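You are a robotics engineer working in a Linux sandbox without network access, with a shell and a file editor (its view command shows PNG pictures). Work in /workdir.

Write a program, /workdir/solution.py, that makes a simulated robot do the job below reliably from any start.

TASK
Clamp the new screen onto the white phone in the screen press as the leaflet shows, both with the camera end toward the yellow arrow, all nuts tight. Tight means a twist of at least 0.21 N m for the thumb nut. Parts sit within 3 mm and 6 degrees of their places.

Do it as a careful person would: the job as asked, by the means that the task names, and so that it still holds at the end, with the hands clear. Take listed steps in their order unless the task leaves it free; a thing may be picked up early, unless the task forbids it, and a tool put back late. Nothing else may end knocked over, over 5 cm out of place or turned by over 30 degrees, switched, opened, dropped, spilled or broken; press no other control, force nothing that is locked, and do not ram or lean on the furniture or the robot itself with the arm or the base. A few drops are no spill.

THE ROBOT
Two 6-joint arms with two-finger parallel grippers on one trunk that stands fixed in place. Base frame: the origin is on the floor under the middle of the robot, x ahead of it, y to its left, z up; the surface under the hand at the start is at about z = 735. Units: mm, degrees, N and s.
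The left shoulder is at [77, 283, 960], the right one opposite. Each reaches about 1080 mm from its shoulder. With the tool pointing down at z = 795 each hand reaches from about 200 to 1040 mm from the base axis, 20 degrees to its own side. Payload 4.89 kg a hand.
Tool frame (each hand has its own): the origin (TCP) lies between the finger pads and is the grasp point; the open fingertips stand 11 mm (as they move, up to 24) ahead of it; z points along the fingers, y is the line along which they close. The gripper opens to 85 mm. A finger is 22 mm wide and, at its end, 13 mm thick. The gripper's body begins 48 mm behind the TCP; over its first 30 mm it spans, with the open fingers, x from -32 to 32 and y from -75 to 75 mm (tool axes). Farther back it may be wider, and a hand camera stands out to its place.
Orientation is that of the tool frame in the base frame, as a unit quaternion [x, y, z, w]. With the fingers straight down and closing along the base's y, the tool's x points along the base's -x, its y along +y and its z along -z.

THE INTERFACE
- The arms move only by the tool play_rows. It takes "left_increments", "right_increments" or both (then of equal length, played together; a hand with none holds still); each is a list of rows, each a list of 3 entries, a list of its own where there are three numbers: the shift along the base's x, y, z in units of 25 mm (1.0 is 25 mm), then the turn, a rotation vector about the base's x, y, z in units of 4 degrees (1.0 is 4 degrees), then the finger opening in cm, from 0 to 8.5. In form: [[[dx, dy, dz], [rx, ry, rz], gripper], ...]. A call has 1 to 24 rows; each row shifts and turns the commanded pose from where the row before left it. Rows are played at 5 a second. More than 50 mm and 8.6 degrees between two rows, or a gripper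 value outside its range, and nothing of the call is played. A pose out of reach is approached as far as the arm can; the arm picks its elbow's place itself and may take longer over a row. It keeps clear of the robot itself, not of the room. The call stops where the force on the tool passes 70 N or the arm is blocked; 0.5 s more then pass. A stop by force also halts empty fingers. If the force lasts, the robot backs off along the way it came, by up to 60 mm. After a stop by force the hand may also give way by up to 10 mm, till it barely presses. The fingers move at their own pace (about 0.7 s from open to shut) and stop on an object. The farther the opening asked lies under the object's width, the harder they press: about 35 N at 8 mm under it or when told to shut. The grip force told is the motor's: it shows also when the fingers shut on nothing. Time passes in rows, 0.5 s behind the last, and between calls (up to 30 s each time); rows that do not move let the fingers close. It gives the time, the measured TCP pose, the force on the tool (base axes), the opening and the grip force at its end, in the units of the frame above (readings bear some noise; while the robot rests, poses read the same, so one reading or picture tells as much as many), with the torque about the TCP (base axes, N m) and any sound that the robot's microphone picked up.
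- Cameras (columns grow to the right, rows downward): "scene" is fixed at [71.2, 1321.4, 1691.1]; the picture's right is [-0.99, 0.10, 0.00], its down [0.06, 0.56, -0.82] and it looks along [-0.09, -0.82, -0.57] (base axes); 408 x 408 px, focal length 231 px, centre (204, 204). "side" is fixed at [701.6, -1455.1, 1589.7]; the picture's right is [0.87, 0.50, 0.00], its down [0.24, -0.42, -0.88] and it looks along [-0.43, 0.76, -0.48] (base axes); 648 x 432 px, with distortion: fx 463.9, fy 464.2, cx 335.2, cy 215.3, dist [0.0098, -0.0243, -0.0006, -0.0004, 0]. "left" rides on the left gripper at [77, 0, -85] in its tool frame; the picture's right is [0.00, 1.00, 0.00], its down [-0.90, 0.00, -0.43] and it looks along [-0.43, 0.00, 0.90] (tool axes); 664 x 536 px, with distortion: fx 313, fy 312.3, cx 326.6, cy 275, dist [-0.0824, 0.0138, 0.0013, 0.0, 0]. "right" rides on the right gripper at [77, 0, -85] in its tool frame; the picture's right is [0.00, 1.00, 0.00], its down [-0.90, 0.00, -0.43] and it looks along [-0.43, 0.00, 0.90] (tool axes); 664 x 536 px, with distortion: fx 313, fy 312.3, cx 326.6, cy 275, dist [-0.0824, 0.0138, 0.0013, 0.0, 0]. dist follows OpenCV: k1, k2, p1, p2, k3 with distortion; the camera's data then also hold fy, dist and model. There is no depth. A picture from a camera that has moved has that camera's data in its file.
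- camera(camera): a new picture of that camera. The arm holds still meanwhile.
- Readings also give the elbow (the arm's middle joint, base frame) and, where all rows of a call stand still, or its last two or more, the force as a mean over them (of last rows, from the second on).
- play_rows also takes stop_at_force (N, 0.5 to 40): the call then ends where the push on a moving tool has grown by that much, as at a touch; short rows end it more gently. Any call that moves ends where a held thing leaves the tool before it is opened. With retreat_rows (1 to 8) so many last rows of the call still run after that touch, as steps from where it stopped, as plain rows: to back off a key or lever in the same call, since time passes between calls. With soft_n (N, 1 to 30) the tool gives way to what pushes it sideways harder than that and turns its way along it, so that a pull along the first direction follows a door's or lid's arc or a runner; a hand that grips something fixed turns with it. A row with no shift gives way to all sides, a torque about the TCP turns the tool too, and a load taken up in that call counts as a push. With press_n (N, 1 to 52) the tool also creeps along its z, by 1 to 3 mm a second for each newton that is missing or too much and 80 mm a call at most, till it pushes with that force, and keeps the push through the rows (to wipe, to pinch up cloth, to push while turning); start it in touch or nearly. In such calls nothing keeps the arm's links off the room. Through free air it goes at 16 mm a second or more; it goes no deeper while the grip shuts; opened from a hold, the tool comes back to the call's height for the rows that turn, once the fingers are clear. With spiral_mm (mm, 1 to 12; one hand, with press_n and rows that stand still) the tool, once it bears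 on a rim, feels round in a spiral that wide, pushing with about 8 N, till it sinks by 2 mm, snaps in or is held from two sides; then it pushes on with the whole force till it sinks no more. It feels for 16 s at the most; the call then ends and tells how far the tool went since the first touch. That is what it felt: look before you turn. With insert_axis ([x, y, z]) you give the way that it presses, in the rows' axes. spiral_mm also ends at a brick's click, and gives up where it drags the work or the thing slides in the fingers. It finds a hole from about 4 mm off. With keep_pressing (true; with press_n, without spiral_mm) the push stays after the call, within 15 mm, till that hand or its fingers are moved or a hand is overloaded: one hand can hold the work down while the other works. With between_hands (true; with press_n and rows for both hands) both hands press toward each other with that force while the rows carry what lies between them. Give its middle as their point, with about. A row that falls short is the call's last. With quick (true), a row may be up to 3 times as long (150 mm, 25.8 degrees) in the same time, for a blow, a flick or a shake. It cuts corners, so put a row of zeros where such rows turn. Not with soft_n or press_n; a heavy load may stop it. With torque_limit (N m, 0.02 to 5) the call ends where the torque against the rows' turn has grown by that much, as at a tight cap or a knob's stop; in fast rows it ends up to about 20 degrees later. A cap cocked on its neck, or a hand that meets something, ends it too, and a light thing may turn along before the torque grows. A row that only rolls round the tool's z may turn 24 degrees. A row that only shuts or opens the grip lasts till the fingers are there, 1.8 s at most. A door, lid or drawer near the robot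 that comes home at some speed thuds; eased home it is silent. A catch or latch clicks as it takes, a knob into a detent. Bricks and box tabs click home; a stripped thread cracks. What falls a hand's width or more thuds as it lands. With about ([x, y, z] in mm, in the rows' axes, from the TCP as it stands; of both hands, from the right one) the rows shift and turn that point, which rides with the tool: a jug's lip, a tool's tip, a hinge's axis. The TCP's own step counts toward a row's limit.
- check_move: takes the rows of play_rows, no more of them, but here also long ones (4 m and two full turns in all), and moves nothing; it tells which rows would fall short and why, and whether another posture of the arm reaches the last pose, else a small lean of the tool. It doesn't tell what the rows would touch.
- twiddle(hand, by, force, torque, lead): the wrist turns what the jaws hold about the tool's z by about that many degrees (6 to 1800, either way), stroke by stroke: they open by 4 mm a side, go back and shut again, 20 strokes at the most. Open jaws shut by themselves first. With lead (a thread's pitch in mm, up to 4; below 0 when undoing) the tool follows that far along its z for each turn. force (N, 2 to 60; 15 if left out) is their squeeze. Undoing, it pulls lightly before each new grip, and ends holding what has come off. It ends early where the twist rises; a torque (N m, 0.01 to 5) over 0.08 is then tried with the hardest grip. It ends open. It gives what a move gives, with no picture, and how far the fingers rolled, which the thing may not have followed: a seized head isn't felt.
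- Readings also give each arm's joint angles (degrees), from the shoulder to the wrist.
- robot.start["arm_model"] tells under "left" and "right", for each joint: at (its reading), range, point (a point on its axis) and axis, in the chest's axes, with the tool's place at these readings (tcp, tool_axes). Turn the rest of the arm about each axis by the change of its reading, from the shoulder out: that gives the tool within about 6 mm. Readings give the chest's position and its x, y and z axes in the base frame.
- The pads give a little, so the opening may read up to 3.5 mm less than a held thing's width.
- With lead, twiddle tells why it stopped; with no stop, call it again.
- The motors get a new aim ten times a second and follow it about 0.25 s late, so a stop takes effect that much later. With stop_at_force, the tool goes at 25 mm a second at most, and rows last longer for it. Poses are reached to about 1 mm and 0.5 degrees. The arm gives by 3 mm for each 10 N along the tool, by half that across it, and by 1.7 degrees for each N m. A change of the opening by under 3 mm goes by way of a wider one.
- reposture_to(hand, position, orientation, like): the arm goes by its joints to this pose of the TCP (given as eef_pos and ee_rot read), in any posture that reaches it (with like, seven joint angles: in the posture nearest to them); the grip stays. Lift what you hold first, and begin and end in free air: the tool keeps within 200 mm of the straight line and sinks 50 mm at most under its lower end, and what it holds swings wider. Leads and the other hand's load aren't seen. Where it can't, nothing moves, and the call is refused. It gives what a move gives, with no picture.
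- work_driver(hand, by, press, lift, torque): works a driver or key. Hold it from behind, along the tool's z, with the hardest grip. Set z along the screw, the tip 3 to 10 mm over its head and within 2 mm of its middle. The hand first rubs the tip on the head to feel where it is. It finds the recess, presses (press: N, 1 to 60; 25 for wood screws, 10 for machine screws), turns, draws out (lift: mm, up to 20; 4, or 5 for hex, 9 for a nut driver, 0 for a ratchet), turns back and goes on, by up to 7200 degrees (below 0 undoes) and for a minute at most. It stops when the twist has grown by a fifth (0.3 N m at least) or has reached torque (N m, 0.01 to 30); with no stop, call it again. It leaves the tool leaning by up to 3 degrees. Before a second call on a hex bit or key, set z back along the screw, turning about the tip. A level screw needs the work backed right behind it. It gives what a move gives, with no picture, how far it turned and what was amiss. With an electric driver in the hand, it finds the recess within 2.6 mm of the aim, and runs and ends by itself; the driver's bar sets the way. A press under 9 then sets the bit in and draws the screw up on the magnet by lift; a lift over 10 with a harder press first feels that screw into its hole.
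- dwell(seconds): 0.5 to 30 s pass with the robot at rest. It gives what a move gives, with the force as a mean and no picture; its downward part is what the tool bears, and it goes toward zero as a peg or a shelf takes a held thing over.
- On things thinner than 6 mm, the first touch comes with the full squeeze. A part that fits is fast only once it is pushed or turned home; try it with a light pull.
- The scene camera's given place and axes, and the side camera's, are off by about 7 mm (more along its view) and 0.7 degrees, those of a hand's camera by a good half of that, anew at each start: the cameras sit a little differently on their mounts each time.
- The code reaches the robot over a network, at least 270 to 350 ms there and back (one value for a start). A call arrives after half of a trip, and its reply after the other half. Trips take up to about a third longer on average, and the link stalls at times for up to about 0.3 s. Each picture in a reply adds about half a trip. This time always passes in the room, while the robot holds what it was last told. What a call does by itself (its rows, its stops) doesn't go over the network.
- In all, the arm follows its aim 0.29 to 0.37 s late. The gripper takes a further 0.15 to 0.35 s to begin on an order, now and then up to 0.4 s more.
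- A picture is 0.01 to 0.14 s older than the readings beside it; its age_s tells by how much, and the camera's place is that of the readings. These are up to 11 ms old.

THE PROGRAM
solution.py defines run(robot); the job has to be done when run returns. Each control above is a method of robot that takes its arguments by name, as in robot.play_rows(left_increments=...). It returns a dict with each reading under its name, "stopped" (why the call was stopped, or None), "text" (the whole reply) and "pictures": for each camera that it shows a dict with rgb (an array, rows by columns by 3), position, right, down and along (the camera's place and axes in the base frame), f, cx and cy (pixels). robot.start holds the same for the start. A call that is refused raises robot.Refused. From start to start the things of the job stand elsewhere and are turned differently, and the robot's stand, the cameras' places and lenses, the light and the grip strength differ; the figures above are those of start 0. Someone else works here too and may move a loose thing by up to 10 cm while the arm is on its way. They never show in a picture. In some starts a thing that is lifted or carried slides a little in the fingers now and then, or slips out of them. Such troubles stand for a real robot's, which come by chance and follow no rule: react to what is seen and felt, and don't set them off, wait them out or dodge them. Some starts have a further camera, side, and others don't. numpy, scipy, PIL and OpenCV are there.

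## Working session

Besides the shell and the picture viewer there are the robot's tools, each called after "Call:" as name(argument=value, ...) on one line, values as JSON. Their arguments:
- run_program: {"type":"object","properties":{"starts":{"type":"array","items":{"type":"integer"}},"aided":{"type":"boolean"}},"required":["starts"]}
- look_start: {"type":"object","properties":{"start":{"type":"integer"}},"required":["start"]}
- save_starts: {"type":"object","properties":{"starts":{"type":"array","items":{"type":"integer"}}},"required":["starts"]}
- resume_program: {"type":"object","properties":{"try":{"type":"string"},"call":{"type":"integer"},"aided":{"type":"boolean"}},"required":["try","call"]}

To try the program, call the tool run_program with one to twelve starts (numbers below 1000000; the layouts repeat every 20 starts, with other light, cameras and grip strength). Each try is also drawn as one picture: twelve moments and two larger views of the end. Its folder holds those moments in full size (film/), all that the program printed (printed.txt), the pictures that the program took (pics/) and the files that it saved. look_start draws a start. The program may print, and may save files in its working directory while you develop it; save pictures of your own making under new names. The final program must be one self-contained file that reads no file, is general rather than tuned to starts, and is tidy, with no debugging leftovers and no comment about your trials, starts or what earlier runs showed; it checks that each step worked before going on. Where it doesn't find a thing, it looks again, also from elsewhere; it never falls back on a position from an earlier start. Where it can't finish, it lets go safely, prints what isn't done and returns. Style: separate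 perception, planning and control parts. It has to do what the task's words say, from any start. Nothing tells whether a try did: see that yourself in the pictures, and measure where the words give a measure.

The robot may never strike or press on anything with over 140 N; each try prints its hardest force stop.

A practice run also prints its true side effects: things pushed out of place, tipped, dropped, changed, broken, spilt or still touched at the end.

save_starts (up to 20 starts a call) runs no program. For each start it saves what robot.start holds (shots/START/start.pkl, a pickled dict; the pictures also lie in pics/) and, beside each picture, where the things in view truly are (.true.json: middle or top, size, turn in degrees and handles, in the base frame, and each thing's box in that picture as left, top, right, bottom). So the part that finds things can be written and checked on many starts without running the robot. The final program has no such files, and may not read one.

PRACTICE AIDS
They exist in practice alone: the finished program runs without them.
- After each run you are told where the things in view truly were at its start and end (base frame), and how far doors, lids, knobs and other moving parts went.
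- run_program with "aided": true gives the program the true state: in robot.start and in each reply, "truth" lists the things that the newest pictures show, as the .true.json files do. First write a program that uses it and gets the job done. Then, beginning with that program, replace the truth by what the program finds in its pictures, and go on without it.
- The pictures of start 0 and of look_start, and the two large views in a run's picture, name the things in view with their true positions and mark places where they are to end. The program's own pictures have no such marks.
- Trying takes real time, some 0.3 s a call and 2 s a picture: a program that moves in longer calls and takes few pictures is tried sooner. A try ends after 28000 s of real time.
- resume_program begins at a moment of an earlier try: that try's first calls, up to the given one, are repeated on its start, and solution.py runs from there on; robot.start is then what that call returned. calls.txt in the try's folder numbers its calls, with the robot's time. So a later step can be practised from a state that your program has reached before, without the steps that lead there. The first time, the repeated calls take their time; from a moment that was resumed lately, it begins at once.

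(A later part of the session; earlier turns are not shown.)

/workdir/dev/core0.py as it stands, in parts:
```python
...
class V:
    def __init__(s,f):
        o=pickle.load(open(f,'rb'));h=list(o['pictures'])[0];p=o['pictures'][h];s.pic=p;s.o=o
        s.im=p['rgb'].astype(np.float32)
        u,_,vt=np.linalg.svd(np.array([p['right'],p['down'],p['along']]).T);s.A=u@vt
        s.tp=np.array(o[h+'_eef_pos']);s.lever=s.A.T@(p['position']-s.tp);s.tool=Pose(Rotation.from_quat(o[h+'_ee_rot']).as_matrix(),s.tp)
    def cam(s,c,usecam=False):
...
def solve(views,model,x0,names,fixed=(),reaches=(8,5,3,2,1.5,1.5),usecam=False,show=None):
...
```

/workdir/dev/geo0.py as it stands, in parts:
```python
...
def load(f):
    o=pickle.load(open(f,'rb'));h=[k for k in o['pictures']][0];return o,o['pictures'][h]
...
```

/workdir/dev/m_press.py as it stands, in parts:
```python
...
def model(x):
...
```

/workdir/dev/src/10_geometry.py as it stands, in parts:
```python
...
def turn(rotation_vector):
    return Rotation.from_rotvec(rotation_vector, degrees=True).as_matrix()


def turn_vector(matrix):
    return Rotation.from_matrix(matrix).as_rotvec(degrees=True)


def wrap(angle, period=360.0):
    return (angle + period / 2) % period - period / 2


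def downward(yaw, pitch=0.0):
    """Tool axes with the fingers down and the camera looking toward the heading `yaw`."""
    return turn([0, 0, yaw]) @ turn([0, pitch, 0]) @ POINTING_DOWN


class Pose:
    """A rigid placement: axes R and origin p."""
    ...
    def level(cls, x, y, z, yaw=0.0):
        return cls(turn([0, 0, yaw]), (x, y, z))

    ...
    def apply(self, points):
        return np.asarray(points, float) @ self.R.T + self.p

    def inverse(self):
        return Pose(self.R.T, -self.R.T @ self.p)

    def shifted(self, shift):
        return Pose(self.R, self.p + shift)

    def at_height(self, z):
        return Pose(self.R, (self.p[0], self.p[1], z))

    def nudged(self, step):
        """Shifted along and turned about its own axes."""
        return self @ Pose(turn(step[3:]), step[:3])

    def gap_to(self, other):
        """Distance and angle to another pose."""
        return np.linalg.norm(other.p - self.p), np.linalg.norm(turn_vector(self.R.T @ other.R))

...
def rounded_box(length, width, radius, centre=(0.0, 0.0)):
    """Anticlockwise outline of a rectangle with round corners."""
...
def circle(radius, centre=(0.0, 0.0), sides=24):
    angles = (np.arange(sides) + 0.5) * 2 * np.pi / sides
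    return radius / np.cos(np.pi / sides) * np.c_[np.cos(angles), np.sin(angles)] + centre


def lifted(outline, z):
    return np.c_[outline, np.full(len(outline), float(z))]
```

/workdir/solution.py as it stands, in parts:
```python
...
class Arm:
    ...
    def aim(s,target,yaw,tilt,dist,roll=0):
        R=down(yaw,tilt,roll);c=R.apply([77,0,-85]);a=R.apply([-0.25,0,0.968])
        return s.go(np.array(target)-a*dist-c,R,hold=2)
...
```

```bash
cd /workdir; cat runs/006_start27/log.txt | sed 's/, / /g' | paste - - - 
```

```text
A [-0.9 0.2 -1.4] [-0.2 0.0 0.0]	B [-0.2 1.6 -0.8] [-0.3 -0.2 0.0]	A [-2.0 0.7 -1.1] [0.0 0.0 0.0]
B [0.2 -0.1 -1.5] [-0.1 -0.2 -0.1]	A [-0.5 0.9 -0.7] [0.1 0.1 0.0]	B [-1.4 1.1 -0.9] [0.1 0.1 0.0]
A [-0.7 -0.1 -0.8] [-0.1 0.1 0.0]	B [1.0 0.8 -0.3] [0.1 -0.1 -0.1]	A [-1.8 -0.3 -2.0] [0.3 0.3 -0.2]
B [-0.1 1.5 0.5] [-0.1 -0.2 -0.3]	up [0.0 1.1 0.2] [-0.1 -0.1 -0.3]	dn [0.0 1.2 0.0] [-0.1 -0.1 -0.3]
dn [0.3 0.3 -0.1] [-0.1 -0.1 -0.3]	dn [0.1 0.9 -0.5] [-0.1 -0.1 -0.3]	dn [0.1 1.2 -0.6] [-0.1 -0.1 -0.3]
dn [-0.1 1.0 -0.5] [-0.1 -0.1 -0.3]	up [0.2 1.1 -0.7] [-0.1 -0.1 -0.3]	dn [0.7 0.4 -0.6] [-0.1 -0.1 -0.3]
dn [0.5 0.3 -0.1] [-0.1 -0.1 -0.3]	dn [0.0 0.3 -0.4] [-0.1 -0.1 -0.3]	dn [0.4 0.5 -0.3] [-0.1 -0.1 -0.3]
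dn [0.3 0.2 -0.3] [-0.1 -0.1 -0.3]	up [0.2 0.8 -0.6] [-0.1 -0.1 -0.3]	dn [0.0 0.7 -0.4] [-0.1 -0.1 -0.3]
dn [0.0 1.0 -0.4] [-0.1 -0.1 -0.3]	dn [0.7 0.9 -0.6] [-0.1 -0.1 -0.3]	dn [0.1 0.6 -0.9] [-0.1 -0.1 -0.3]
dn [0.0 0.8 -1.1] [-0.1 -0.1 -0.3]	still [0.0 0.8 -1.0] [-0.1 -0.1 -0.3]	still [0.0 0.8 -1.0] [-0.1 -0.1 -0.3]
still [0.0 0.8 -1.0] [-0.1 -0.1 -0.3]	still [0.0 0.8 -1.0] [-0.1 -0.1 -0.3]	still [0.0 0.8 -1.0] [-0.1 -0.1 -0.3]
x+.3 [-0.3 0.8 -1.0] [-0.1 -0.1 -0.3]	x+.3 [0.7 0.8 -0.1] [-0.1 -0.1 -0.3]	x+.3 [0.3 0.8 -0.1] [-0.1 -0.1 -0.3]
x+.3 [-0.0 0.8 -0.1] [-0.1 -0.1 -0.3]	x+.3 [0.7 -0.2 -1.3] [-0.1 -0.1 -0.3]	x+.3 [0.6 -0.0 -0.3] [-0.1 -0.1 -0.3]
x+.3 [0.3 -0.0 -0.3] [-0.1 -0.1 -0.3]	x+.3 [-0.0 -0.0 -0.3] [-0.1 -0.1 -0.3]	y+.3 [-0.1 0.7 -0.2] [-0.1 -0.1 -0.3]
y+.3 [-0.1 0.3 -0.2] [-0.1 -0.1 -0.3]	y+.3 [-0.1 1.0 -0.3] [-0.1 -0.1 -0.3]	y+.3 [-0.1 0.6 -0.3] [-0.1 -0.1 -0.3]
y+.3 [0.8 0.3 -0.4] [-0.1 -0.1 -0.3]	y+.3 [0.8 0.0 -0.4] [-0.1 -0.1 -0.3]	y+.3 [0.6 0.8 -0.1] [-0.1 -0.1 -0.3]
y+.3 [0.6 0.5 -0.2] [-0.1 -0.1 -0.3]	up [-0.2 0.3 -0.8] [0.1 -0.1 -0.3]	dn guard [-0.2 0.8 -0.7] [-0.1 -0.1 -0.3]
up [0.3 0.8 -1.5] [-0.1 -0.1 -0.3]	dn guard [0.2 0.1 -0.8] [-0.1 -0.1 -0.3]	up [0.3 0.1 -1.0] [-0.1 -0.1 -0.3]
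dn guard [-0.7 0.3 -0.5] [-0.1 -0.1 -0.3]	up [-0.6 0.3 0.4] [-0.1 -0.1 -0.3]	dn soft [-0.2 0.3 -0.1] [-0.1 -0.1 -0.3]
up [-0.2 0.1 -0.2] [-0.1 -0.1 -0.3]	dn soft [-0.3 0.1 -0.3] [-0.1 -0.1 -0.3]	up [-0.8 0.1 0.6] [-0.1 -0.1 -0.3]
dn soft [-0.9 0.1 0.7] [-0.1 -0.1 -0.3]	servo [-1.2 -0.4 0.5]	servo [-0.1 0.9 -0.6]
servo [1.1 -0.3 -0.5]	servo [0.0 0.8 0.5]	servo [0.1 -0.4 -0.5]
servo [-0.1 0.4 0.4]	servo [-0.2 -0.9 0.0]	servo [-0.2 -0.9 -0.1]
servo [0.7 0.3 -0.1]	servo [0.7 0.3 0.0]	servo [0.2 -0.3 -0.3]
servo [0.2 -0.3 -0.3]	servo [-0.9 -0.3 0.7]	servo [0.2 -0.4 -0.5]
servo [-0.1 0.7 -0.6]		
```

```bash
cd /workdir/dev; cat > src/20_things.py <<'E'


# =============================================================================
# What the things and the gripper look like
#
# A thing's frame has its origin in the middle of its top face, z up and x along
# its length: toward the camera end of phone and screen, toward the press's arrow.
# =============================================================================

ALWAYS, WALL_HIDDEN, WALL_SEEN = 0, -1, 1
BRIGHTER, EITHER, DARKER = 1, 0, -1


def edge_points(outline, z=0.0, inside=EITHER, when=ALWAYS, spacing=3.0, closed=True):
    """Rows of (point, outward normal, brightness inside, when it shows) along an outline."""
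    outline = np.asarray(outline, float)
    ends = np.roll(outline, -1, axis=0) if closed else outline[1:]
    rows = []
    for a, b in zip(outline, ends):
        length = np.linalg.norm(b - a)
        along = (b - a) / length
        count = max(1, int(length / spacing))
        for share in (np.arange(count) + 0.5) / count:
            rows.append([*(a + share * (b - a)), z, along[1], -along[0], 0.0, inside, when])
    return np.array(rows)


def patch(x0, x1, y0, y1):
    return rounded_box(x1 - x0, y1 - y0, 0, ((x0 + x1) / 2, (y0 + y1) / 2))


class Kind:
    """Shape and looks of one kind of thing."""

    def __init__(self, name, outline, height, paint, edges, symmetry, count=1):
        self.name, self.outline, self.height = name, outline, height
        self.paint = paint              # (outline, colour class) in painting order
        self.edges = np.vstack(edges)
        self.symmetry = symmetry        # the turn after which it looks the same
        self.count = count
        self.length, self.width = np.ptp(outline, axis=0)
        self.is_round = symmetry < 90

    def body(self, pose, margin=0.0):
        """Corner points of its volume."""
        outline = self.outline * (1 + 2 * margin / np.array([self.length, self.width]))
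        return pose.apply(np.vstack([lifted(outline, 0), lifted(outline, -self.height)]))

    def footprint(self, pose, margin=0.0):
        return self.body(pose, margin)[:len(self.outline), :2]


STUDS = [(36, 46), (-36, -46), (36, -46), (-36, 46)]
STUD_HEIGHT = 61.0
GUIDE_HEIGHT = 23.0
THREAD_PITCH = 1.25
MAT_THICKNESS = 2.0

_slab = rounded_box(124, 58, 8)
_board, _battery = patch(38.7, 55.2, -23, 23), patch(-38, 29.4, -5, 20.3)
_glass = patch(-44.7, 44.7, -24.8, 24.8)
_bar = rounded_box(113.4, 19.8, 4)
_bar_holes = [circle(4.5, (x, 0), 16) for x in (46, -46)]
_nut, _ring, _bore = circle(13.15, sides=10) @ turn([0, 0, 18])[:2, :2].T, circle(9.5), circle(4.5, sides=20)
_base = rounded_box(169.4, 129.4, 8)
_arrow = np.array([[68.85, -11.35], [83.3, 0], [68.85, 11.35]])
_guides = [np.array([[66.6, 19], [66.6, 33.6], [52.5, 33.6]])[::sx * sy] * (sx, sy)
           for sx in (1, -1) for sy in (1, -1)]
SCREEN_MARKS = [circle(2.2, (52, 14.3), 12), patch(51.1, 52.9, -7, 7)]

BED = Kind("red bed", _slab, 5, [(_slab, "red")], [edge_points(_slab)], 180)
PHONE = Kind("phone", _slab, 6, [(_slab, "pale"), (_board, "green"), (_battery, "grey")],
             [edge_points(_slab, 0, BRIGHTER), edge_points(_battery, 0, DARKER),
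              edge_points(_board, 0, DARKER)], 360)
SCREEN = Kind("screen", _slab, 2, [(_slab, "white"), (_glass, "glass")],
              [edge_points(_slab), edge_points(_glass, 0, DARKER)], 360)
PAD = Kind("yellow pad", _slab, 5, [(_slab, "yellow")], [edge_points(_slab)], 180)
PLATE = Kind("pressure plate", _slab, 10, [(_slab, "pale")], [edge_points(_slab)], 180)
BAR = Kind("cross bar", _bar, 8, [(_bar, "orange")] + [(hole, None) for hole in _bar_holes],
           [edge_points(_bar)] + [edge_points(hole) for hole in _bar_holes], 180, 2)
BUFFER = Kind("buffer", _ring, 12, [(_ring, "dark")],
              [edge_points(_ring, 0, EITHER, WALL_HIDDEN), edge_points(_ring, 0, BRIGHTER, WALL_SEEN),
               edge_points(_ring, -12, EITHER, WALL_SEEN), edge_points(_bore, 0, DARKER)], 15, 4)
NUT = Kind("thumb nut", _nut, 14, [(_nut, "brass"), (_bore, "bore")],
           [edge_points(_nut, spacing=2), edge_points(_bore, 0, DARKER)], 36, 4)
PRESS = Kind("press", _base, 14, [(_base, "grey"), (_arrow, "yellow")],
             [edge_points(_base, 0, EITHER, WALL_HIDDEN, 4), edge_points(_arrow, 0, BRIGHTER)]
             + [edge_points(guide, GUIDE_HEIGHT, BRIGHTER, closed=False) for guide in _guides]
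             + [edge_points(circle(3.07, stud, 14), STUD_HEIGHT, BRIGHTER, WALL_HIDDEN) for stud in STUDS], 360)
LAYERS = [BED, PHONE, SCREEN, PAD, PLATE]
PARTS = LAYERS + [BAR, BUFFER, NUT]

FULL_OPENING = 85.0


def tip_reach(opening):
    """How far the fingertips stand ahead of the TCP; they swing on an arc."""
    return 24.5 - 0.96 * (57 - np.sqrt(57 ** 2 - (opening / 2 - 5.1) ** 2))


def gripper_blocks(opening):
    """The hand as convex blocks in the tool frame; each row is (half x, y from, y to, z)."""
    y, tip = opening / 2, tip_reach(opening)
    finger = [[(11, y, y + 7, tip), (11, y, y + 7, tip - 39)],
              [(8, y + 6, y + 13, tip - 2), (14, y + 5, y + 20, tip - 39)],
              [(20, y + 1, y + 20, tip - 38), (20, y + 1, y + 36, tip - 50), (20, 4, 72, -60)],
              [(20, y + 15, max(y + 40, 72), tip - 50), (20, 40, 78, -75)]]
    sections = [[(x, side * a, side * b, z) for x, a, b, z in block] for block in finger for side in (1, -1)]
    sections.append([(31, -38, 38, -47), (38, -45, 45, -80)])
    return [np.array([(sx * x, y, z) for x, a, b, z in block for sx in (1, -1) for y in (a, b)], float)
            for block in sections]
E
cat > src/30_view.py <<'E'


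# =============================================================================
# Perception: cameras and model fitting
# =============================================================================

class Mount:
    """How a hand camera really sits: a lever from the TCP and a twist, in its reported axes."""

    SPREAD = np.array([4.0, 4.0, 7.0, 0.4, 0.4, 0.4])

    def __init__(self, picture, tool):
        axes = reported_axes(picture)
        self.nominal = np.r_[axes.T @ (np.array(picture["position"]) - tool.p), 0, 0, 0]
        self.values = self.nominal.copy()
        self.calibrated = False


def reported_axes(picture):
    u, _, vt = np.linalg.svd(np.array([picture["right"], picture["down"], picture["along"]]).T)
    return u @ vt


class View:
    """One picture of a hand camera with the geometry that belongs to it."""

    def __init__(self, picture, tool, opening, mount):
        self.image = np.asarray(picture["rgb"])[..., :3].astype(np.float32)
        self.focal = np.array([picture["f"], picture.get("fy", picture["f"])])
        self.centre = np.array([picture["cx"], picture["cy"]])
        self.distortion = np.array(picture.get("dist", np.zeros(5)), float)
        self.axes, self.tool, self.opening, self.mount = reported_axes(picture), tool, opening, mount
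        self.size = np.array(self.image.shape[1::-1])
        self.free = np.zeros(self.image.shape[:2], np.uint8)
        self.free[3:-3, 3:-3] = 1
        self.free = self.without([tool.apply(block) for block in gripper_blocks(opening)], 5)

    def camera(self, values=None):
        values = self.mount.values if values is None else values
        return Pose(self.axes @ turn(values[3:]), self.tool.p + self.axes @ values[:3])

    def project(self, points, camera=None):
        """Pixels of base-frame points; points out of sight land far outside the picture."""
        local = (camera or self.camera()).inverse().apply(points)
        depth = np.maximum(local[..., 2], 1.0)
        x, y = local[..., 0] / depth, local[..., 1] / depth
        k1, k2, p1, p2, k3 = self.distortion
        r2 = np.minimum(x * x + y * y, 3.0)
        gain = 1 + r2 * (k1 + r2 * (k2 + r2 * k3))
        u = x * gain + 2 * p1 * x * y + p2 * (r2 + 2 * x * x)
        v = y * gain + 2 * p2 * x * y + p1 * (r2 + 2 * y * y)
        return np.clip(np.stack([u, v], -1) * self.focal + self.centre, -4000, 4000)

    def without(self, bodies, margin=2):
        """The mask of usable pixels, less those that the given convex bodies cover."""
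        covered = np.zeros_like(self.free)
        for body in bodies:
            between = (body[:, None] + body[None]).reshape(-1, 3) / 2
            cv2.fillConvexPoly(covered, cv2.convexHull(self.project(between).round().astype(np.int32)), 1)
        return self.free & (1 - cv2.dilate(covered, np.ones((2 * margin + 1,) * 2, np.uint8)))

    def sample(self, pixels, source=None, method=cv2.INTER_LINEAR):
        pixels = pixels.astype(np.float32)
        source = self.image if source is None else source
        return cv2.remap(source, pixels[..., 0], pixels[..., 1], method)

    def shows(self, pixels, mask=None):
        mask = self.free if mask is None else mask
        return self.sample(pixels.reshape(1, -1, 2), mask, cv2.INTER_NEAREST)[0] > 0

    def nearest_edges(self, pixels, normals, inside, reach):
        """Offset along each normal to the best colour edge, and that edge's strength."""
        steps = np.arange(-reach - 1, reach + 1.01, 0.5)
        line = pixels[:, None] + steps[None, :, None] * normals[:, None]
        across = 0.7 * (normals[:, ::-1] * [1, -1])[:, None]
        profile = sum(self.sample(line + k * across, method=cv2.INTER_CUBIC) for k in (-1, 0, 1)) / 3
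        change = profile[:, 2:] - profile[:, :-2]
        strength = np.linalg.norm(change, axis=2) * (change.sum(2) * inside[:, None] <= 0)
        before, here, after = strength[:, :-2], strength[:, 1:-1], strength[:, 2:]
        steps = steps[2:-2]
        merit = np.where((here >= before) & (here > after), here * np.exp(-(steps / reach) ** 2), 0)
        best = (np.arange(len(pixels)), merit.argmax(1))
        bend = np.minimum(before[best] - 2 * here[best] + after[best], -1e-6)
        offset = steps[best[1]] + np.clip(0.25 * (before[best] - after[best]) / bend, -0.25, 0.25)
        return offset, np.where(merit[best] > 0, here[best], 0)


class Match:
    """The edge points of a thing paired with the edges that one view shows."""

    MIN_STRENGTH = 9.0

    def __init__(self, kind, pose, view, mask, reach):
        camera = view.camera()
        points, outward = pose.apply(kind.edges[:, :3]), kind.edges[:, 3:6] @ pose.R.T
        pixels = view.project(points, camera)
        along = view.project(points + 0.1 * np.cross(pose.R[:, 2], outward), camera) - pixels
        normals = along[:, ::-1] * [-1, 1] / (np.linalg.norm(along, axis=1, keepdims=True) + 1e-9)
        facing = ((camera.p - points) * outward).sum(1)
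        expected = view.shows(pixels, mask) & (facing * kind.edges[:, 7] >= 0)
        offset, strength = view.nearest_edges(pixels, normals, kind.edges[:, 6], reach)
        found = expected & (strength > self.MIN_STRENGTH)
        self.view, self.expected = view, int(expected.sum())
        self.points, self.normals = kind.edges[found, :3], normals[found]
        self.targets = (pixels + offset[:, None] * normals)[found]

    def errors(self, pose, mount_values=None):
        pixels = self.view.project(pose.apply(self.points), self.view.camera(mount_values))
        return ((pixels - self.targets) * self.normals).sum(1)


class Fit:
    """A fitted pose with the share of expected edge points that agree with it."""

    def __init__(self, pose, agreeing, expected):
        self.pose, self.agreeing = pose, agreeing
        self.support = agreeing / max(expected, 1)


WIDE, NARROW = (7, 5, 3, 2, 1.5, 1.5), (3, 2, 1.5, 1.5)
LOOSE = (20, 20, 8, 10, 10, 20)
LEVEL = (20, 20, 0.01, 0.01, 0.01, 20)


def fit_pose(kind, guess, views, spread=LOOSE, reaches=WIDE, hidden_by=(), mount=None):
    """Refine a pose on the edges in the views; `spread` is how far each of its six
    coordinates may be off. With `mount`, that camera is calibrated along with it."""
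    masks = [view.without(hidden_by) for view in views]
    weight = 1 / np.r_[spread, Mount.SPREAD if mount else []]
    state = np.r_[np.zeros(6), mount.values - mount.nominal if mount else []]

    def errors(matches, x):
        pose = guess.nudged(x[:6])
        return np.concatenate([m.errors(pose, mount.nominal + x[6:] if mount else None) for m in matches])

    for reach in reaches:
        matches = [Match(kind, guess.nudged(state[:6]), view, mask, reach) for view, mask in zip(views, masks)]
        error = errors(matches, state)
        slope = np.array([errors(matches, state + 0.01 * unit) - error for unit in np.eye(len(state))]).T / 0.01
        step = np.zeros(len(state))
        for scale in (1.0, 0.6, 0.4, 0.3, 0.25):
            trust = 1 / (1 + ((error + slope @ step) / (scale * reach)) ** 2)
            step = -np.linalg.solve((slope.T * trust) @ slope + np.diag(weight ** 2),
                                    (slope.T * trust) @ error + weight ** 2 * state)
        state = state + step
        if mount:
            mount.values = mount.nominal + state[6:]
    agreeing = int((np.abs(errors(matches, state)) < 0.9).sum())
    return Fit(guess.nudged(state[:6]), agreeing, sum(m.expected for m in matches))
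E
cat > devlib.py <<'E'
import glob,pickle,json,sys,time
for _f in sorted(glob.glob('/workdir/dev/src/[1-9]*.py')): exec(compile(open(_f).read(),_f,'exec'))
np.set_printoptions(precision=2,suppress=True,linewidth=170)
def loadv(f,mounts):
    o=pickle.load(open(f,'rb'));h=list(o['pictures'])[0];p=o['pictures'][h]
    tool=Pose(Rotation.from_quat(o[h+'_ee_rot']).as_matrix(),o[h+'_eef_pos'])
    if h not in mounts: mounts[h]=Mount(p,tool)
    v=View(p,tool,o[h+'_grip_width'],mounts[h]);v.o=o;v.name=f.split('/')[-1];return v
def ps(p): return f"({p.p[0]:.1f},{p.p[1]:.1f},{p.p[2]:.1f}) yaw {p.yaw:.1f} tilt {p.tilt:.1f}"
def draw(v,items=(),k=1,crop=None,mask=True):
    im=np.clip(v.image[:,:,::-1],0,255).astype(np.uint8).copy()
    im=cv2.resize(im,None,fx=k,fy=k,interpolation=cv2.INTER_CUBIC)
    if mask:
        cs,_=cv2.findContours(cv2.resize(v.free,None,fx=k,fy=k,interpolation=cv2.INTER_NEAREST),cv2.RETR_LIST,cv2.CHAIN_APPROX_NONE);cv2.drawContours(im,cs,-1,(255,0,255),1)
    for kind,pose in items:
        for a in v.project(pose.apply(kind.edges[:,:3])): cv2.circle(im,tuple(np.round((a+.5)*k-.5).astype(int)),1,(0,255,0),-1)
    if crop: im=im[int(crop[1]*k):int(crop[3]*k),int(crop[0]*k):int(crop[2]*k)]
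    return im
def grid(L,n):
    L=list(L)
    while len(L)%n:L.append(np.zeros_like(L[0]))
    return np.vstack([np.hstack(L[i:i+n]) for i in range(0,len(L),n)])
NAMES={'screen press base':PRESS,'red rubber bed':BED,'white phone body':PHONE,'new screen':SCREEN,'yellow rubber pad':PAD,'pressure plate':PLATE,'cross bar':BAR,'rubber buffer':BUFFER,'thumb nut':NUT}
def truth_pose(t):
    k=NAMES[t['name']];c=t['centre']
    return k,Pose.level(c[0],c[1],751 if k is PRESS else c[2]+k.height/2,t['yaw']+90)
E
cat > t1.py <<'E'
exec(open('/workdir/dev/devlib.py').read())
M={};views=[loadv(f,M) for f in sorted(glob.glob('/workdir/runs/004_start0/cal*.pkl'))];m=M['right']
for sel in (range(15),[5,1,11],[4,2,10],[4,7,8,10],[5,1,11,2]):
    m.values=m.nominal.copy();t=time.time()
    f=fit_pose(PRESS,Pose.level(433,14,751,8),[views[i] for i in sel],(20,20,10,.01,.01,10),(14,10)+WIDE,mount=m);print(ps(f.pose),f.support,m.values-m.nominal,time.time()-t)
F=[loadv(f,M) for f in sorted(glob.glob('/workdir/runs/004_start0/fing*.pkl'))]
cv2.imwrite('v.png',grid([draw(F[i],crop=(0,280,664,536)) for i in (0,2,3,5,6,7)],2))
for run,b in (('005_start21',(420,-110,751,0)),('005_start24',(395,-38,751,-7)),('005_start26',(369,-75,751,3))):
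    M={};views=[loadv(f,M) for f in sorted(glob.glob(f'/workdir/runs/{run}/cal*.pkl'))];m=M['right']
    f=fit_pose(PRESS,Pose.level(*b),views,(20,20,10,.01,.01,10),(14,10)+WIDE,mount=m);print(run,ps(f.pose),round(f.support,2),m.values-m.nominal)
    T=views[0].o['truth'];sur=[loadv(f,M) for f in sorted(glob.glob(f'/workdir/runs/{run}/sur*.pkl'))]
    for n in('bed','body','screen','pad','plate','bar','buffer','nut'):
        v=loadv(glob.glob(f'/workdir/runs/{run}/{n}_*.pkl')[0],M)
        t=min([t for t in T if t['name'].endswith(n)],key=lambda t:np.linalg.norm(np.array(t['centre'][:2])-v.tool.p[:2]));k,g=truth_pose(t)
        f=fit_pose(k,g,[v]);f2=fit_pose(k,f.pose,[v]+sur)
        print(f'{n:7}',t['tilt'],'| one',f.pose.p-g.p,round(f.pose.tilt,1),round(f.support,2),'| multi',f2.pose.p-g.p,round(f2.pose.tilt,1),round(f2.support,2))
E
python3 t1.py
```

```text
(432.3,14.3,751.0) yaw 8.5 tilt 0.0 0.9530764449968925 [ 0.26 -2.16 -5.5  -0.23 -0.19 -0.03] 0.560488224029541
(432.3,14.3,750.7) yaw 8.3 tilt 0.0 0.9664429530201343 [ 0.15 -2.26 -5.18 -0.24 -0.22  0.1 ] 0.11802101135253906
(432.3,14.4,751.3) yaw 8.5 tilt 0.0 0.9339477726574501 [ 0.14 -1.81 -5.67 -0.2  -0.16  0.02] 0.13058972358703613
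(432.3,14.4,751.1) yaw 8.2 tilt 0.0 0.9590854392298436 [ 0.32 -1.89 -5.35 -0.19 -0.23  0.21] 0.1562483310699463
(432.3,14.3,750.9) yaw 8.4 tilt 0.0 0.9430379746835443 [ 0.19 -2.39 -5.37 -0.29 -0.22  0.09] 0.1549851894378662
005_start21 (419.7,-109.6,750.6) yaw 0.0 tilt 0.0 0.97 [ 2.14  0.74 -7.42 -0.03 -0.12  0.  ]
bed     8 | one [-0.03  0.83 -1.1 ] 8.6 0.99 | multi [ 0.23  0.73 -0.81] 8.5 0.95
body    0 | one [ 0.27  0.5  -0.61] 0.4 1.0 | multi [ 0.34  0.36 -0.73] 0.7 1.0
screen  0 | one [ 0.09 -0.03 -1.21] 0.3 0.61 | multi [ 0.06  0.   -1.05] 0.3 0.59
pad     12 | one [-0.5  0.1 -1.3] 11.4 0.99 | multi [-0.5  -0.06 -1.  ] 11.7 0.99
plate   12 | one [ 1.69  0.91 -2.55] 12.0 0.98 | multi [ 0.64  0.75 -1.11] 12.3 0.94
bar     0 | one [ 1.04  0.27 -1.92] 0.7 1.0 | multi [ 1.13  0.3  -1.54] 0.5 1.0
buffer  0 | one [ 0.17  0.17 -2.04] 0.7 0.96 | multi [-0.17 -0.13 -1.  ] 0.8 0.92
nut     0 | one [ 0.53  0.52 -1.92] 0.7 1.0 | multi [-0.18  0.3  -0.54] 1.3 0.98
005_start24 (394.8,-38.2,750.4) yaw -7.8 tilt 0.0 0.94 [ 1.85 -2.42 -0.83 -0.32 -0.14 -0.16]
bed     0 | one [-0.32 -0.02 -1.62] 0.1 0.99 | multi [-0.09 -0.1  -2.04] 0.3 0.96
body    0 | one [-0.42 -0.45 -0.47] 0.2 1.0 | multi [-0.38 -0.44 -0.83] 0.6 0.97
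screen  0 | one [-0.43 -0.07 -0.75] 0.1 1.0 | multi [-0.27  0.01 -1.03] 0.2 0.88
pad     10 | one [ 0.51 -0.01 -0.54] 10.6 0.99 | multi [ 0.24 -0.23 -1.01] 9.6 0.92
plate   0 | one [ 0.64 -0.07 -1.73] 0.5 0.99 | multi [ 0.14 -0.02 -1.74] 0.6 0.85
bar     0 | one [ 0.22 -0.13 -3.45] 1.7 0.85 | multi [-0.34 -0.04 -0.52] 6.9 0.78
buffer  0 | one [ 1.23  0.9  -3.18] 0.9 0.93 | multi [ 0.76  0.41 -1.52] 0.9 0.87
nut     0 | one [-0.09  0.45 -1.06] 0.5 1.0 | multi [-0.3   0.34 -0.7 ] 0.4 0.92
005_start26 (368.6,-75.4,750.8) yaw 2.9 tilt 0.0 0.93 [ 4.14 -5.06  6.83 -0.36  0.3   0.27]
bed     11 | one [ 0.57 -0.14 -0.98] 10.9 0.97 | multi [ 0.48 -0.15 -0.93] 10.7 1.0
body    0 | one [ 0.44 -0.33 -0.48] 0.4 1.0 | multi [ 0.43 -0.42 -0.46] 0.3 1.0
screen  0 | one [-0.45  0.02 -0.27] 0.3 1.0 | multi [-0.18 -0.17 -1.56] 0.4 0.95
pad     4 | one [-0.25  0.06 -0.72] 3.9 0.98 | multi [-0.22 -0.11 -0.36] 3.7 0.99
plate   8 | one [ 0.49  0.45 -1.5 ] 8.3 0.97 | multi [ 0.42  0.12 -0.5 ] 8.5 1.0
bar     0 | one [-0.46 -0.43 -3.13] 3.0 0.69 | multi [-0.34 -0.5  -2.46] 0.8 0.64
buffer  0 | one [-0.01 -0.78 -1.78] 0.9 0.96 | multi [-0.17 -0.52 -1.1 ] 1.0 0.97
nut     0 | one [ 0.23 -0.16 -1.68] 1.3 1.0 | multi [ 0.02 -0.54 -0.83] 0.5 1.0
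```

View /workdir/dev/v.png

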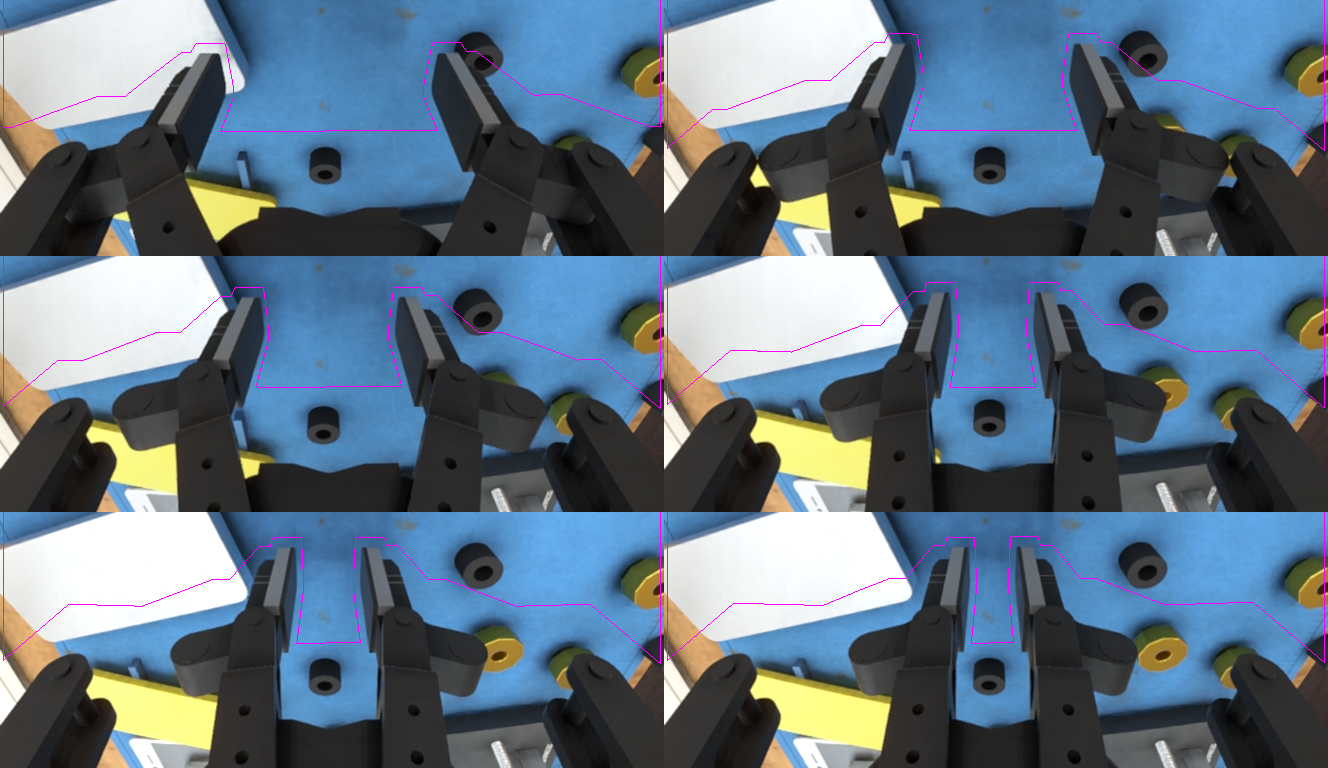

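```bash
cd /workdir/dev; python3 - <<'E'
s=open('src/20_things.py').read()
a=s.index('    finger = [[');b=s.index('    return [np.array([(sx * x')
s=s[:a]+'''    finger = [[(11, y, y + 7, tip), (11, y, y + 7, tip - 39)],
              [(8, y + 6, y + 13, tip - 3), (13, y + 5, y + 18, tip - 39)],
              [(13, y + 2, y + 18, tip - 39), (10, y + 2, y + 38, tip - 53), (20, 4, 30, -60)],
              [(12, y + 25, max(y + 38, 70), tip - 56), (14, 35, 75, -75)]]
    sections = [[(x, side * a, side * b, z) for x, a, b, z in block] for block in finger for side in (1, -1)]
    sections.append([(13, -38, 38, -48), (32, -40, 40, -62), (38, -45, 45, -80)])
'''+s[b:]
open('src/20_things.py','w').write(s)
E
cat > src/60_control.py <<'E'


# =============================================================================
# Control: one arm
# =============================================================================

class Chain:
    """Kinematics of one arm, to judge reach and to unwind the wrist the right way round."""

    def __init__(self, model, chest):
        self.rest = np.array(model["at"], float)
        self.limits = np.array(model["range"], float)
        self.axes = np.array(model["axis"], float) @ chest.R.T
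        self.points = chest.apply(model["point"])
        self.tool = chest @ Pose(np.array(model["tool_axes"]).T, model["tcp"])
        self.moving = self.limits[:, 1] > self.limits[:, 0]

    def forward(self, joints):
        """The tool's pose and its Jacobian (mm and degrees for each degree)."""
        link, axes, points = Pose(), [], []
        for axis, point, angle in zip(self.axes, self.points, joints - self.rest):
            axes.append(link.R @ axis)
            points.append(link.apply(point))
            rotation = turn(axis * angle)
            link = link @ Pose(rotation, point - rotation @ point)
        tool = link @ self.tool
        return tool, np.c_[np.radians(np.cross(axes, tool.p - np.array(points))), axes].T

    def solve(self, goal, margin=4.0):
        """Joint angles for the goal in the starting posture, or None if it is out of reach."""
        joints = self.rest.copy()
        joints[-1] += self.axes[-1, 2] * wrap(goal.yaw - self.tool.yaw)
        for _ in range(40):
            tool, jacobian = self.forward(joints)
            miss = np.r_[goal.p - tool.p, turn_vector(goal.R @ tool.R.T)]
            if np.abs(miss).max() < 0.5:
                joints[-1] = wrap(joints[-1])
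                room = np.minimum(joints - self.limits[:, 0], self.limits[:, 1] - joints)
                return joints if room[self.moving].min() > margin else None
            step = np.linalg.solve(jacobian.T @ jacobian + 0.01 * np.eye(len(joints)), jacobian.T @ miss)
            joints = joints + step / max(1.0, np.abs(step).max() / 15)
        return None

    def spin(self, joints_from, joints_to):
        """The turn about the vertical that the first and the last joint make together."""
        change = joints_to - joints_from
        return change[0] * self.axes[0, 2] + change[-1] * self.axes[-1, 2]


class Arm:
    """Moves one hand and keeps track of the pose that it is commanded to."""

    ROWS_PER_CALL = 24

    def __init__(self, robot, side):
        self.robot, self.side = robot, side
        start = robot.start
        self.read(start)
        self.aim = self.pose
        self.asked_opening = min(self.opening, FULL_OPENING)
        chest = Pose(np.array(start["chest axes"]).T, start["chest position"])
        self.chain = Chain(start["arm_model"][side], chest)
        self.mount = Mount(start["pictures"][side], self.pose)

    def read(self, reply):
        side = self.side
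        self.reply = reply
        self.pose = Pose(Rotation.from_quat(reply[side + "_ee_rot"]).as_matrix(), reply[side + "_eef_pos"])
        self.force = np.array(reply[side + "_contact_force"], float)
        self.torque = np.array(reply[side + "_torque"], float)
        self.opening = float(reply[side + "_grip_width"])
        self.squeeze = float(reply[side + "_gripper_force"])
        self.joints = np.array(reply[side + "_joint angles"], float)

    def view_of(self, picture):
        return View(picture, self.pose, self.opening, self.mount)

    def look(self):
        return self.view_of(self.robot.camera(camera=self.side)["pictures"][self.side])

    def reaches(self, pose):
        return self.chain.solve(pose) is not None

    def row(self, shift=(0, 0, 0), rotation=(0, 0, 0)):
        return [[float(v) / 25 for v in shift], [float(v) / 4 for v in rotation], self.asked_opening / 10]

    def rows_between(self, start, goal, spin, step):
        rest = turn_vector(turn([0, 0, -spin]) @ goal.R @ start.R.T)
        count = int(np.ceil(max(np.linalg.norm(goal.p - start.p) / step,
                                (abs(spin) + np.linalg.norm(rest)) / 8.0, 1)))
        axes = [turn([0, 0, spin * k / count]) @ turn(rest * k / count) for k in range(count + 1)]
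        return [self.row((goal.p - start.p) / count, turn_vector(b @ a.T)) for a, b in zip(axes, axes[1:])]

    def play(self, rows, goal, **options):
        """Play rows that lead to `goal`; tells whether they all ran."""
        for first in range(0, len(rows), self.ROWS_PER_CALL):
            chunk = {self.side + "_increments": rows[first:first + self.ROWS_PER_CALL]}
            self.read(self.robot.play_rows(**chunk, **options))
            if self.reply["stopped"]:
                self.aim = self.pose
                return False
        self.aim = goal
        return True

    def move(self, *goals, step=40.0, opening=None, **options):
        """Go through the goals in straight lines, `step` mm a row; tells whether it got there."""
        if opening is not None:
            self.asked_opening = opening
        rows, start, joints = [], self.aim, self.joints
        for goal in goals:
            spin = wrap(goal.yaw - start.yaw)
            solved = self.chain.solve(goal, margin=-10)
            if solved is not None:
                spin += 360 * round((self.chain.spin(joints, solved) - spin) / 360)
                joints = solved
            rows += self.rows_between(start, goal, spin, step)
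            start = goal
        if not self.play(rows + [self.row()], start, **options):
            return False
        distance, angle = self.aim.gap_to(self.pose)
        if distance > 4 or angle > 2:
            self.aim = self.pose
            return False
        if np.linalg.norm(self.force) < 2.5:
            self.aim = Pose(self.aim.R @ turn(0.5 * turn_vector(self.aim.R.T @ self.pose.R)),
                            self.aim.p + 0.5 * (self.pose.p - self.aim.p))
        return True

    def settle(self, goal, tolerance=0.45):
        """Come to rest at the goal as exactly as the motors allow."""
        for _ in range(4):
            if not self.move(goal, step=8):
                return False
            if np.linalg.norm((self.pose.p - goal.p)[:2]) < tolerance:
                break
        return True

    def feel(self, goal, force=4.0, step=2.0):
        """Go toward the goal until something is touched; tells whether it was."""
        rows = self.rows_between(self.aim, goal, wrap(goal.yaw - self.aim.yaw), step)
        return not self.play(rows, goal, stop_at_force=force)

    def grip(self, opening):
        self.asked_opening = opening
        self.play([self.row()] * 3, self.aim)

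    def twiddle(self, by, **options):
        self.read(self.robot.twiddle(hand=self.side, by=by, **options))
        self.aim = self.pose
        self.asked_opening = min(self.opening, FULL_OPENING)
E
cat > dbg.py <<'E'


import pickle,time
np.set_printoptions(precision=2,suppress=True,linewidth=170)
_log=open('log.txt','w');_n=[0]
def ps(p): return f"({p.p[0]:.1f},{p.p[1]:.1f},{p.p[2]:.1f}) yaw {p.yaw:.1f} tilt {p.tilt:.1f}"
def log(*a): print(*a,file=_log,flush=True)
def st(a,tag): log(f"  [{tag}] t={a.reply['clock']} {ps(a.pose)} F{a.force} T{a.torque} w={a.opening} g={a.squeeze}", (a.reply['stopped'] or '')[:70], [l for l in a.reply['text'].split('\n') if not l.startswith(('left','right','chest','clock','stopped'))] or '')
def _look(self):
    o=self.robot.camera(camera=self.side);_n[0]+=1;self.truth=o.get('truth')
    pickle.dump({**self.reply,**o,'mount':self.mount.values},open(f'v{_n[0]:03d}.pkl','wb'));log(f'  pic {_n[0]}')
    return self.view_of(o['pictures'][self.side])
Arm.look=_look
NAMES={'screen press base':PRESS,'red rubber bed':BED,'white phone body':PHONE,'new screen':SCREEN,'yellow rubber pad':PAD,'pressure plate':PLATE,'cross bar':BAR,'rubber buffer':BUFFER,'thumb nut':NUT}
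def truths(T,kind):
    return [Pose.level(t['centre'][0],t['centre'][1],t['foot_top_z'][0]+14 if kind is PRESS else t['centre'][2]+kind.height/2,t['yaw']+90) for t in T if NAMES.get(t['name']) is kind]
E
cat > draft.py <<'E'

FLIP=np.diag([-1.,1,-1])
def aimpose(target,yaw,pitch,dist):
    R=downward(yaw,pitch);return Pose(R,np.array(target)-R@np.array([-0.25,0,0.968])*dist-R@[77,0,-85])
def pick(a,kind,g,mat,press,target):
    best=None
    for yaw in ([g.yaw,g.yaw+180] if not kind.is_round else [g.yaw+kind.symmetry*k for k in range(360//kind.symmetry)]):
        t=Pose(downward(yaw),[*g.p[:2],840])
        if not a.reaches(t):continue
        c=abs(wrap(yaw-a.pose.yaw+180))
        if kind.symmetry==360 and not a.reaches(Pose(downward(target.yaw+yaw-g.yaw),[*target.p[:2],840])):continue
        if best is None or c<best[0]:best=(c,t)
    w=26.3 if kind is NUT else kind.width
    a.move(a.aim.at_height(max(a.aim.p[2],850)),best[1].at_height(850),best[1],opening=w+12);v=a.look()
    f=fit_pose(kind,g,[v],LEVEL if kind in(BAR,NUT,BUFFER) else LOOSE);P=f.pose;log(kind.name,'seen',ps(P),round(f.support,2),'truth',ps(g))
    if kind not in (BAR,NUT,BUFFER):P=P.shifted([0,0,0.8])
    k=min(range(0,360,min(kind.symmetry,180)),key=lambda k:abs(wrap(P.yaw+k+180-best[1].yaw)))
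    R=(P.R if P.tilt>2 else turn([0,0,P.yaw]))@turn([0,0,k])@FLIP
    depth=kind.height+2.5
    low=min((P.p+R@[sx*11,sy*(w/2+8),depth])[2] for sx in(1,-1) for sy in(1,-1))
    depth-=max(0,mat+0.5-low)
    G=Pose(R,P.p+R@[0,0,depth-tip_reach(w)])
    a.move(G.nudged([0,0,-18,0,0,0]));t=a.feel(G);st(a,f'down touch={t} depth={depth:.1f}')
    if t:a.move(a.pose.nudged([0,0,-(tip_reach(w)-tip_reach(w+12))-0.2,0,0,0]))
    a.grip(w-9);st(a,'grip')
    held=a.pose.inverse()@P;held.p[1]=0
    a.move(a.aim.shifted([0,0,12]),step=6);st(a,'lift')
    return held,w
def carry(a,kind,held,target,press,above):
    opts=[target@Pose(turn([0,0,k]))@held.inverse() for k in range(0,360,kind.symmetry)]
    opts=[o for o in opts if a.reaches(o.at_height(850))]
    T=min(opts,key=lambda o:abs(a.chain.solve(o.at_height(850))[-1]-a.joints[-1]) if not kind.is_round else abs(wrap(o.yaw-180-press.yaw)))
    H=T.shifted([0,0,above]);a.move(a.aim.at_height(H.p[2]+10),H.shifted([0,0,10]),H);st(a,'over')
    return T
def measure(a,kind,held,press):
    v=a.look();f=fit_pose(kind,a.pose@held,[v],(5,5,5,5,5,5) if not kind.is_round else (5,5,0.3,2,2,5),WIDE if not kind.is_round else (5,3,2,1.5));h2=a.pose.inverse()@f.pose
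    p=fit_pose(PRESS,press,[v],LEVEL,NARROW,[kind.body(f.pose,1)])
    d=held.inverse()@h2
    log('  held',h2.p,'change',d.p,turn_vector(d.R),round(f.support,2),'press',p.pose.p-press.p,round(p.pose.yaw-press.yaw,2),round(p.support,2),p.agreeing)
    return h2,p.pose
def goal_for(a,kind,held,target):
    return min([target@Pose(turn([0,0,k]))@held.inverse() for k in range(0,360,kind.symmetry)],key=lambda o:o.gap_to(a.pose)[1])
def run(robot):
    T=robot.start['truth'];a=Arm(robot,'right');o=Arm(robot,'left')
    o.move(Pose(downward(0),[450,560,1080]))
    press=truths(T,PRESS)[0];V=[]
    for yaw,pitch,dist in[(-80,-20,240),(0,12,220),(80,-20,240)]:
        a.move(aimpose(press.p+[0,0,10],yaw,pitch,dist));V.append(a.look())
    f=fit_pose(PRESS,press,V,(20,20,10,.01,.01,10),(14,10)+WIDE,mount=a.mount);press=f.pose;log('press',ps(press),f.support,a.mount.values.tolist());T=a.truth+T
    a.move(Pose(downward(0,10),press.p+[120,0,300]));a.look();T=a.truth
    mat=press.p[2]-14;z=0
    for kind in LAYERS:
        z+=kind.height;target=press.nudged([0,0,z,0,0,0])
        held,w=pick(a,kind,truths(T,kind)[0],mat,press,target)
        G=carry(a,kind,held,target,press,STUD_HEIGHT+8-z+kind.height)
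        held,p2=measure(a,kind,held,press);G=goal_for(a,kind,held,p2.nudged([0,0,z,0,0,0]))
        a.move(G.shifted([0,0,GUIDE_HEIGHT+4-z+kind.height]),step=15);held,p2=measure(a,kind,held,press);G=goal_for(a,kind,held,p2.nudged([0,0,z,0,0,0]))
        a.settle(G.shifted([0,0,GUIDE_HEIGHT+2-z+kind.height]));log('  err',a.pose.p-G.p)
        t=a.feel(G.shifted([0,0,-1.5]));st(a,f'placed {t} err {a.pose.p-G.p}')
        a.grip(w+9);st(a,'open');a.move(a.aim.shifted([0,0,15]),step=8);a.move(a.aim.at_height(850));v=a.look()
        f=fit_pose(kind,target,[v]);log('  result',ps(press.inverse()@f.pose),round(f.support,2),'want',z,[ps(press.inverse()@t) for t in truths(a.truth,kind)])
    z+=8
    for g,x in zip(truths(T,BAR),(36,-36)):
        kind=BAR;target=press.nudged([x,0,z,0,0,90]);held,w=pick(a,kind,g,mat,press,target)
        G=carry(a,kind,held,target,press,STUD_HEIGHT+5-z+8)
        held,p2=measure(a,kind,held,press);G=goal_for(a,kind,held,p2.nudged([x,0,z,0,0,90]))
        a.settle(G.shifted([0,0,STUD_HEIGHT+1.5-z+8]));log('  err',a.pose.p-G.p)
        t=a.feel(G.shifted([0,0,-1.5]),8);st(a,f'placed {t} err {a.pose.p-G.p}')
        if a.pose.p[2]-G.p[2]>15:
            a.play([a.row()]*5,a.aim,press_n=10,spiral_mm=3);a.aim=a.pose;st(a,f'spiral err {a.pose.p-G.p}')
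        a.grip(w+9);st(a,'open');a.move(a.aim.shifted([0,0,15]),step=8);a.move(a.aim.at_height(850));v=a.look()
        log('  result',[ps(press.inverse()@t) for t in truths(a.truth,kind)])
    for kind in (BUFFER,NUT):
      z+=kind.height
      for i,(g,s) in enumerate(zip(truths(T,kind),STUDS)):
        target=press.nudged([*s,z,0,0,0]);held,w=pick(a,kind,g,mat,press,target)
        G=carry(a,kind,held,target,press,STUD_HEIGHT+5-z+kind.height)
        held,p2=measure(a,kind,held,press);G=Pose(G.R,p2.apply([*s,z])-G.R@held.p)
        a.settle(G.shifted([0,0,STUD_HEIGHT+1.5-z+kind.height]));log('  err',a.pose.p-G.p)
        t=a.feel(G.shifted([0,0,-1.5]),6);st(a,f'placed {t} err {a.pose.p-G.p}')
        if kind is BUFFER and a.pose.p[2]-G.p[2]>15:
            a.play([a.row()]*5,a.aim,press_n=10,spiral_mm=3);a.aim=a.pose;st(a,f'spiral err {a.pose.p-G.p}')
        if kind is NUT:
            for k in range(5):
                t0=time.time();a.twiddle(360 if k==0 else 1440,lead=1.25,torque=0.3);st(a,f'twiddle err {a.pose.p-G.p} wall {time.time()-t0:.0f}')
                if k==0:a.look()
                if a.pose.p[2]-G.p[2]<1:break
        else:a.grip(w+9);st(a,'open')
        a.move(a.aim.shifted([0,0,15]),step=8);a.move(a.aim.at_height(870));v=a.look()
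        log('  result',[ps(press.inverse()@t) for t in truths(a.truth,kind)])
        if kind is NUT:return
E
cat src/*.py dbg.py draft.py > ../solution.py; cd ..; python3 -c "
import pickle;exec(open('solution.py').read())
class R: start=pickle.load(open('shots/13/start.pkl','rb'))
for s in ('left','right'):
  a=Arm(R,s);print(a.joints,a.chain.solve(a.pose))
  for p in ([400,0,850],[800,150,760],[800,0,760],[250,250,760],[600,300,760]): print(p,a.chain.solve(Pose(downward(40),p)))
"; rm -f log.txt
```

```text
[ 10.1   1.9   0.  102.4 104.3  90.   10.1] [ 10.06   1.91   0.   102.38 104.29  90.    10.03]
[400, 0, 850] [ 36.63  19.1    0.   114.45 133.6   90.    76.61]
[800, 150, 760] [ 10.27  54.01   0.    67.98 122.02  90.    50.24]
[800, 0, 760] [ 20.53  62.98   0.    49.69 112.7   90.    60.51]
[250, 250, 760] None
[600, 300, 760] [ -1.47  30.55   0.   115.18 145.76  90.    38.51]
[-7.2 14.1  0.  81.3 95.4 90.1 -7.2] [-7.17 14.12  0.   81.25 95.44 90.15 -7.26]
[400, 0, 850] [ 36.63  19.04   0.   114.42 133.49  90.    -3.34]
[800, 150, 760] None
[800, 0, 760] [ 20.5   62.9    0.    49.85 112.8   90.   -19.47]
[250, 250, 760] [ 63.06  43.77   0.    88.71 132.53  90.    23.09]
[600, 300, 760] [ 44.56  73.     0.    29.1  102.14  90.     4.58]
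```

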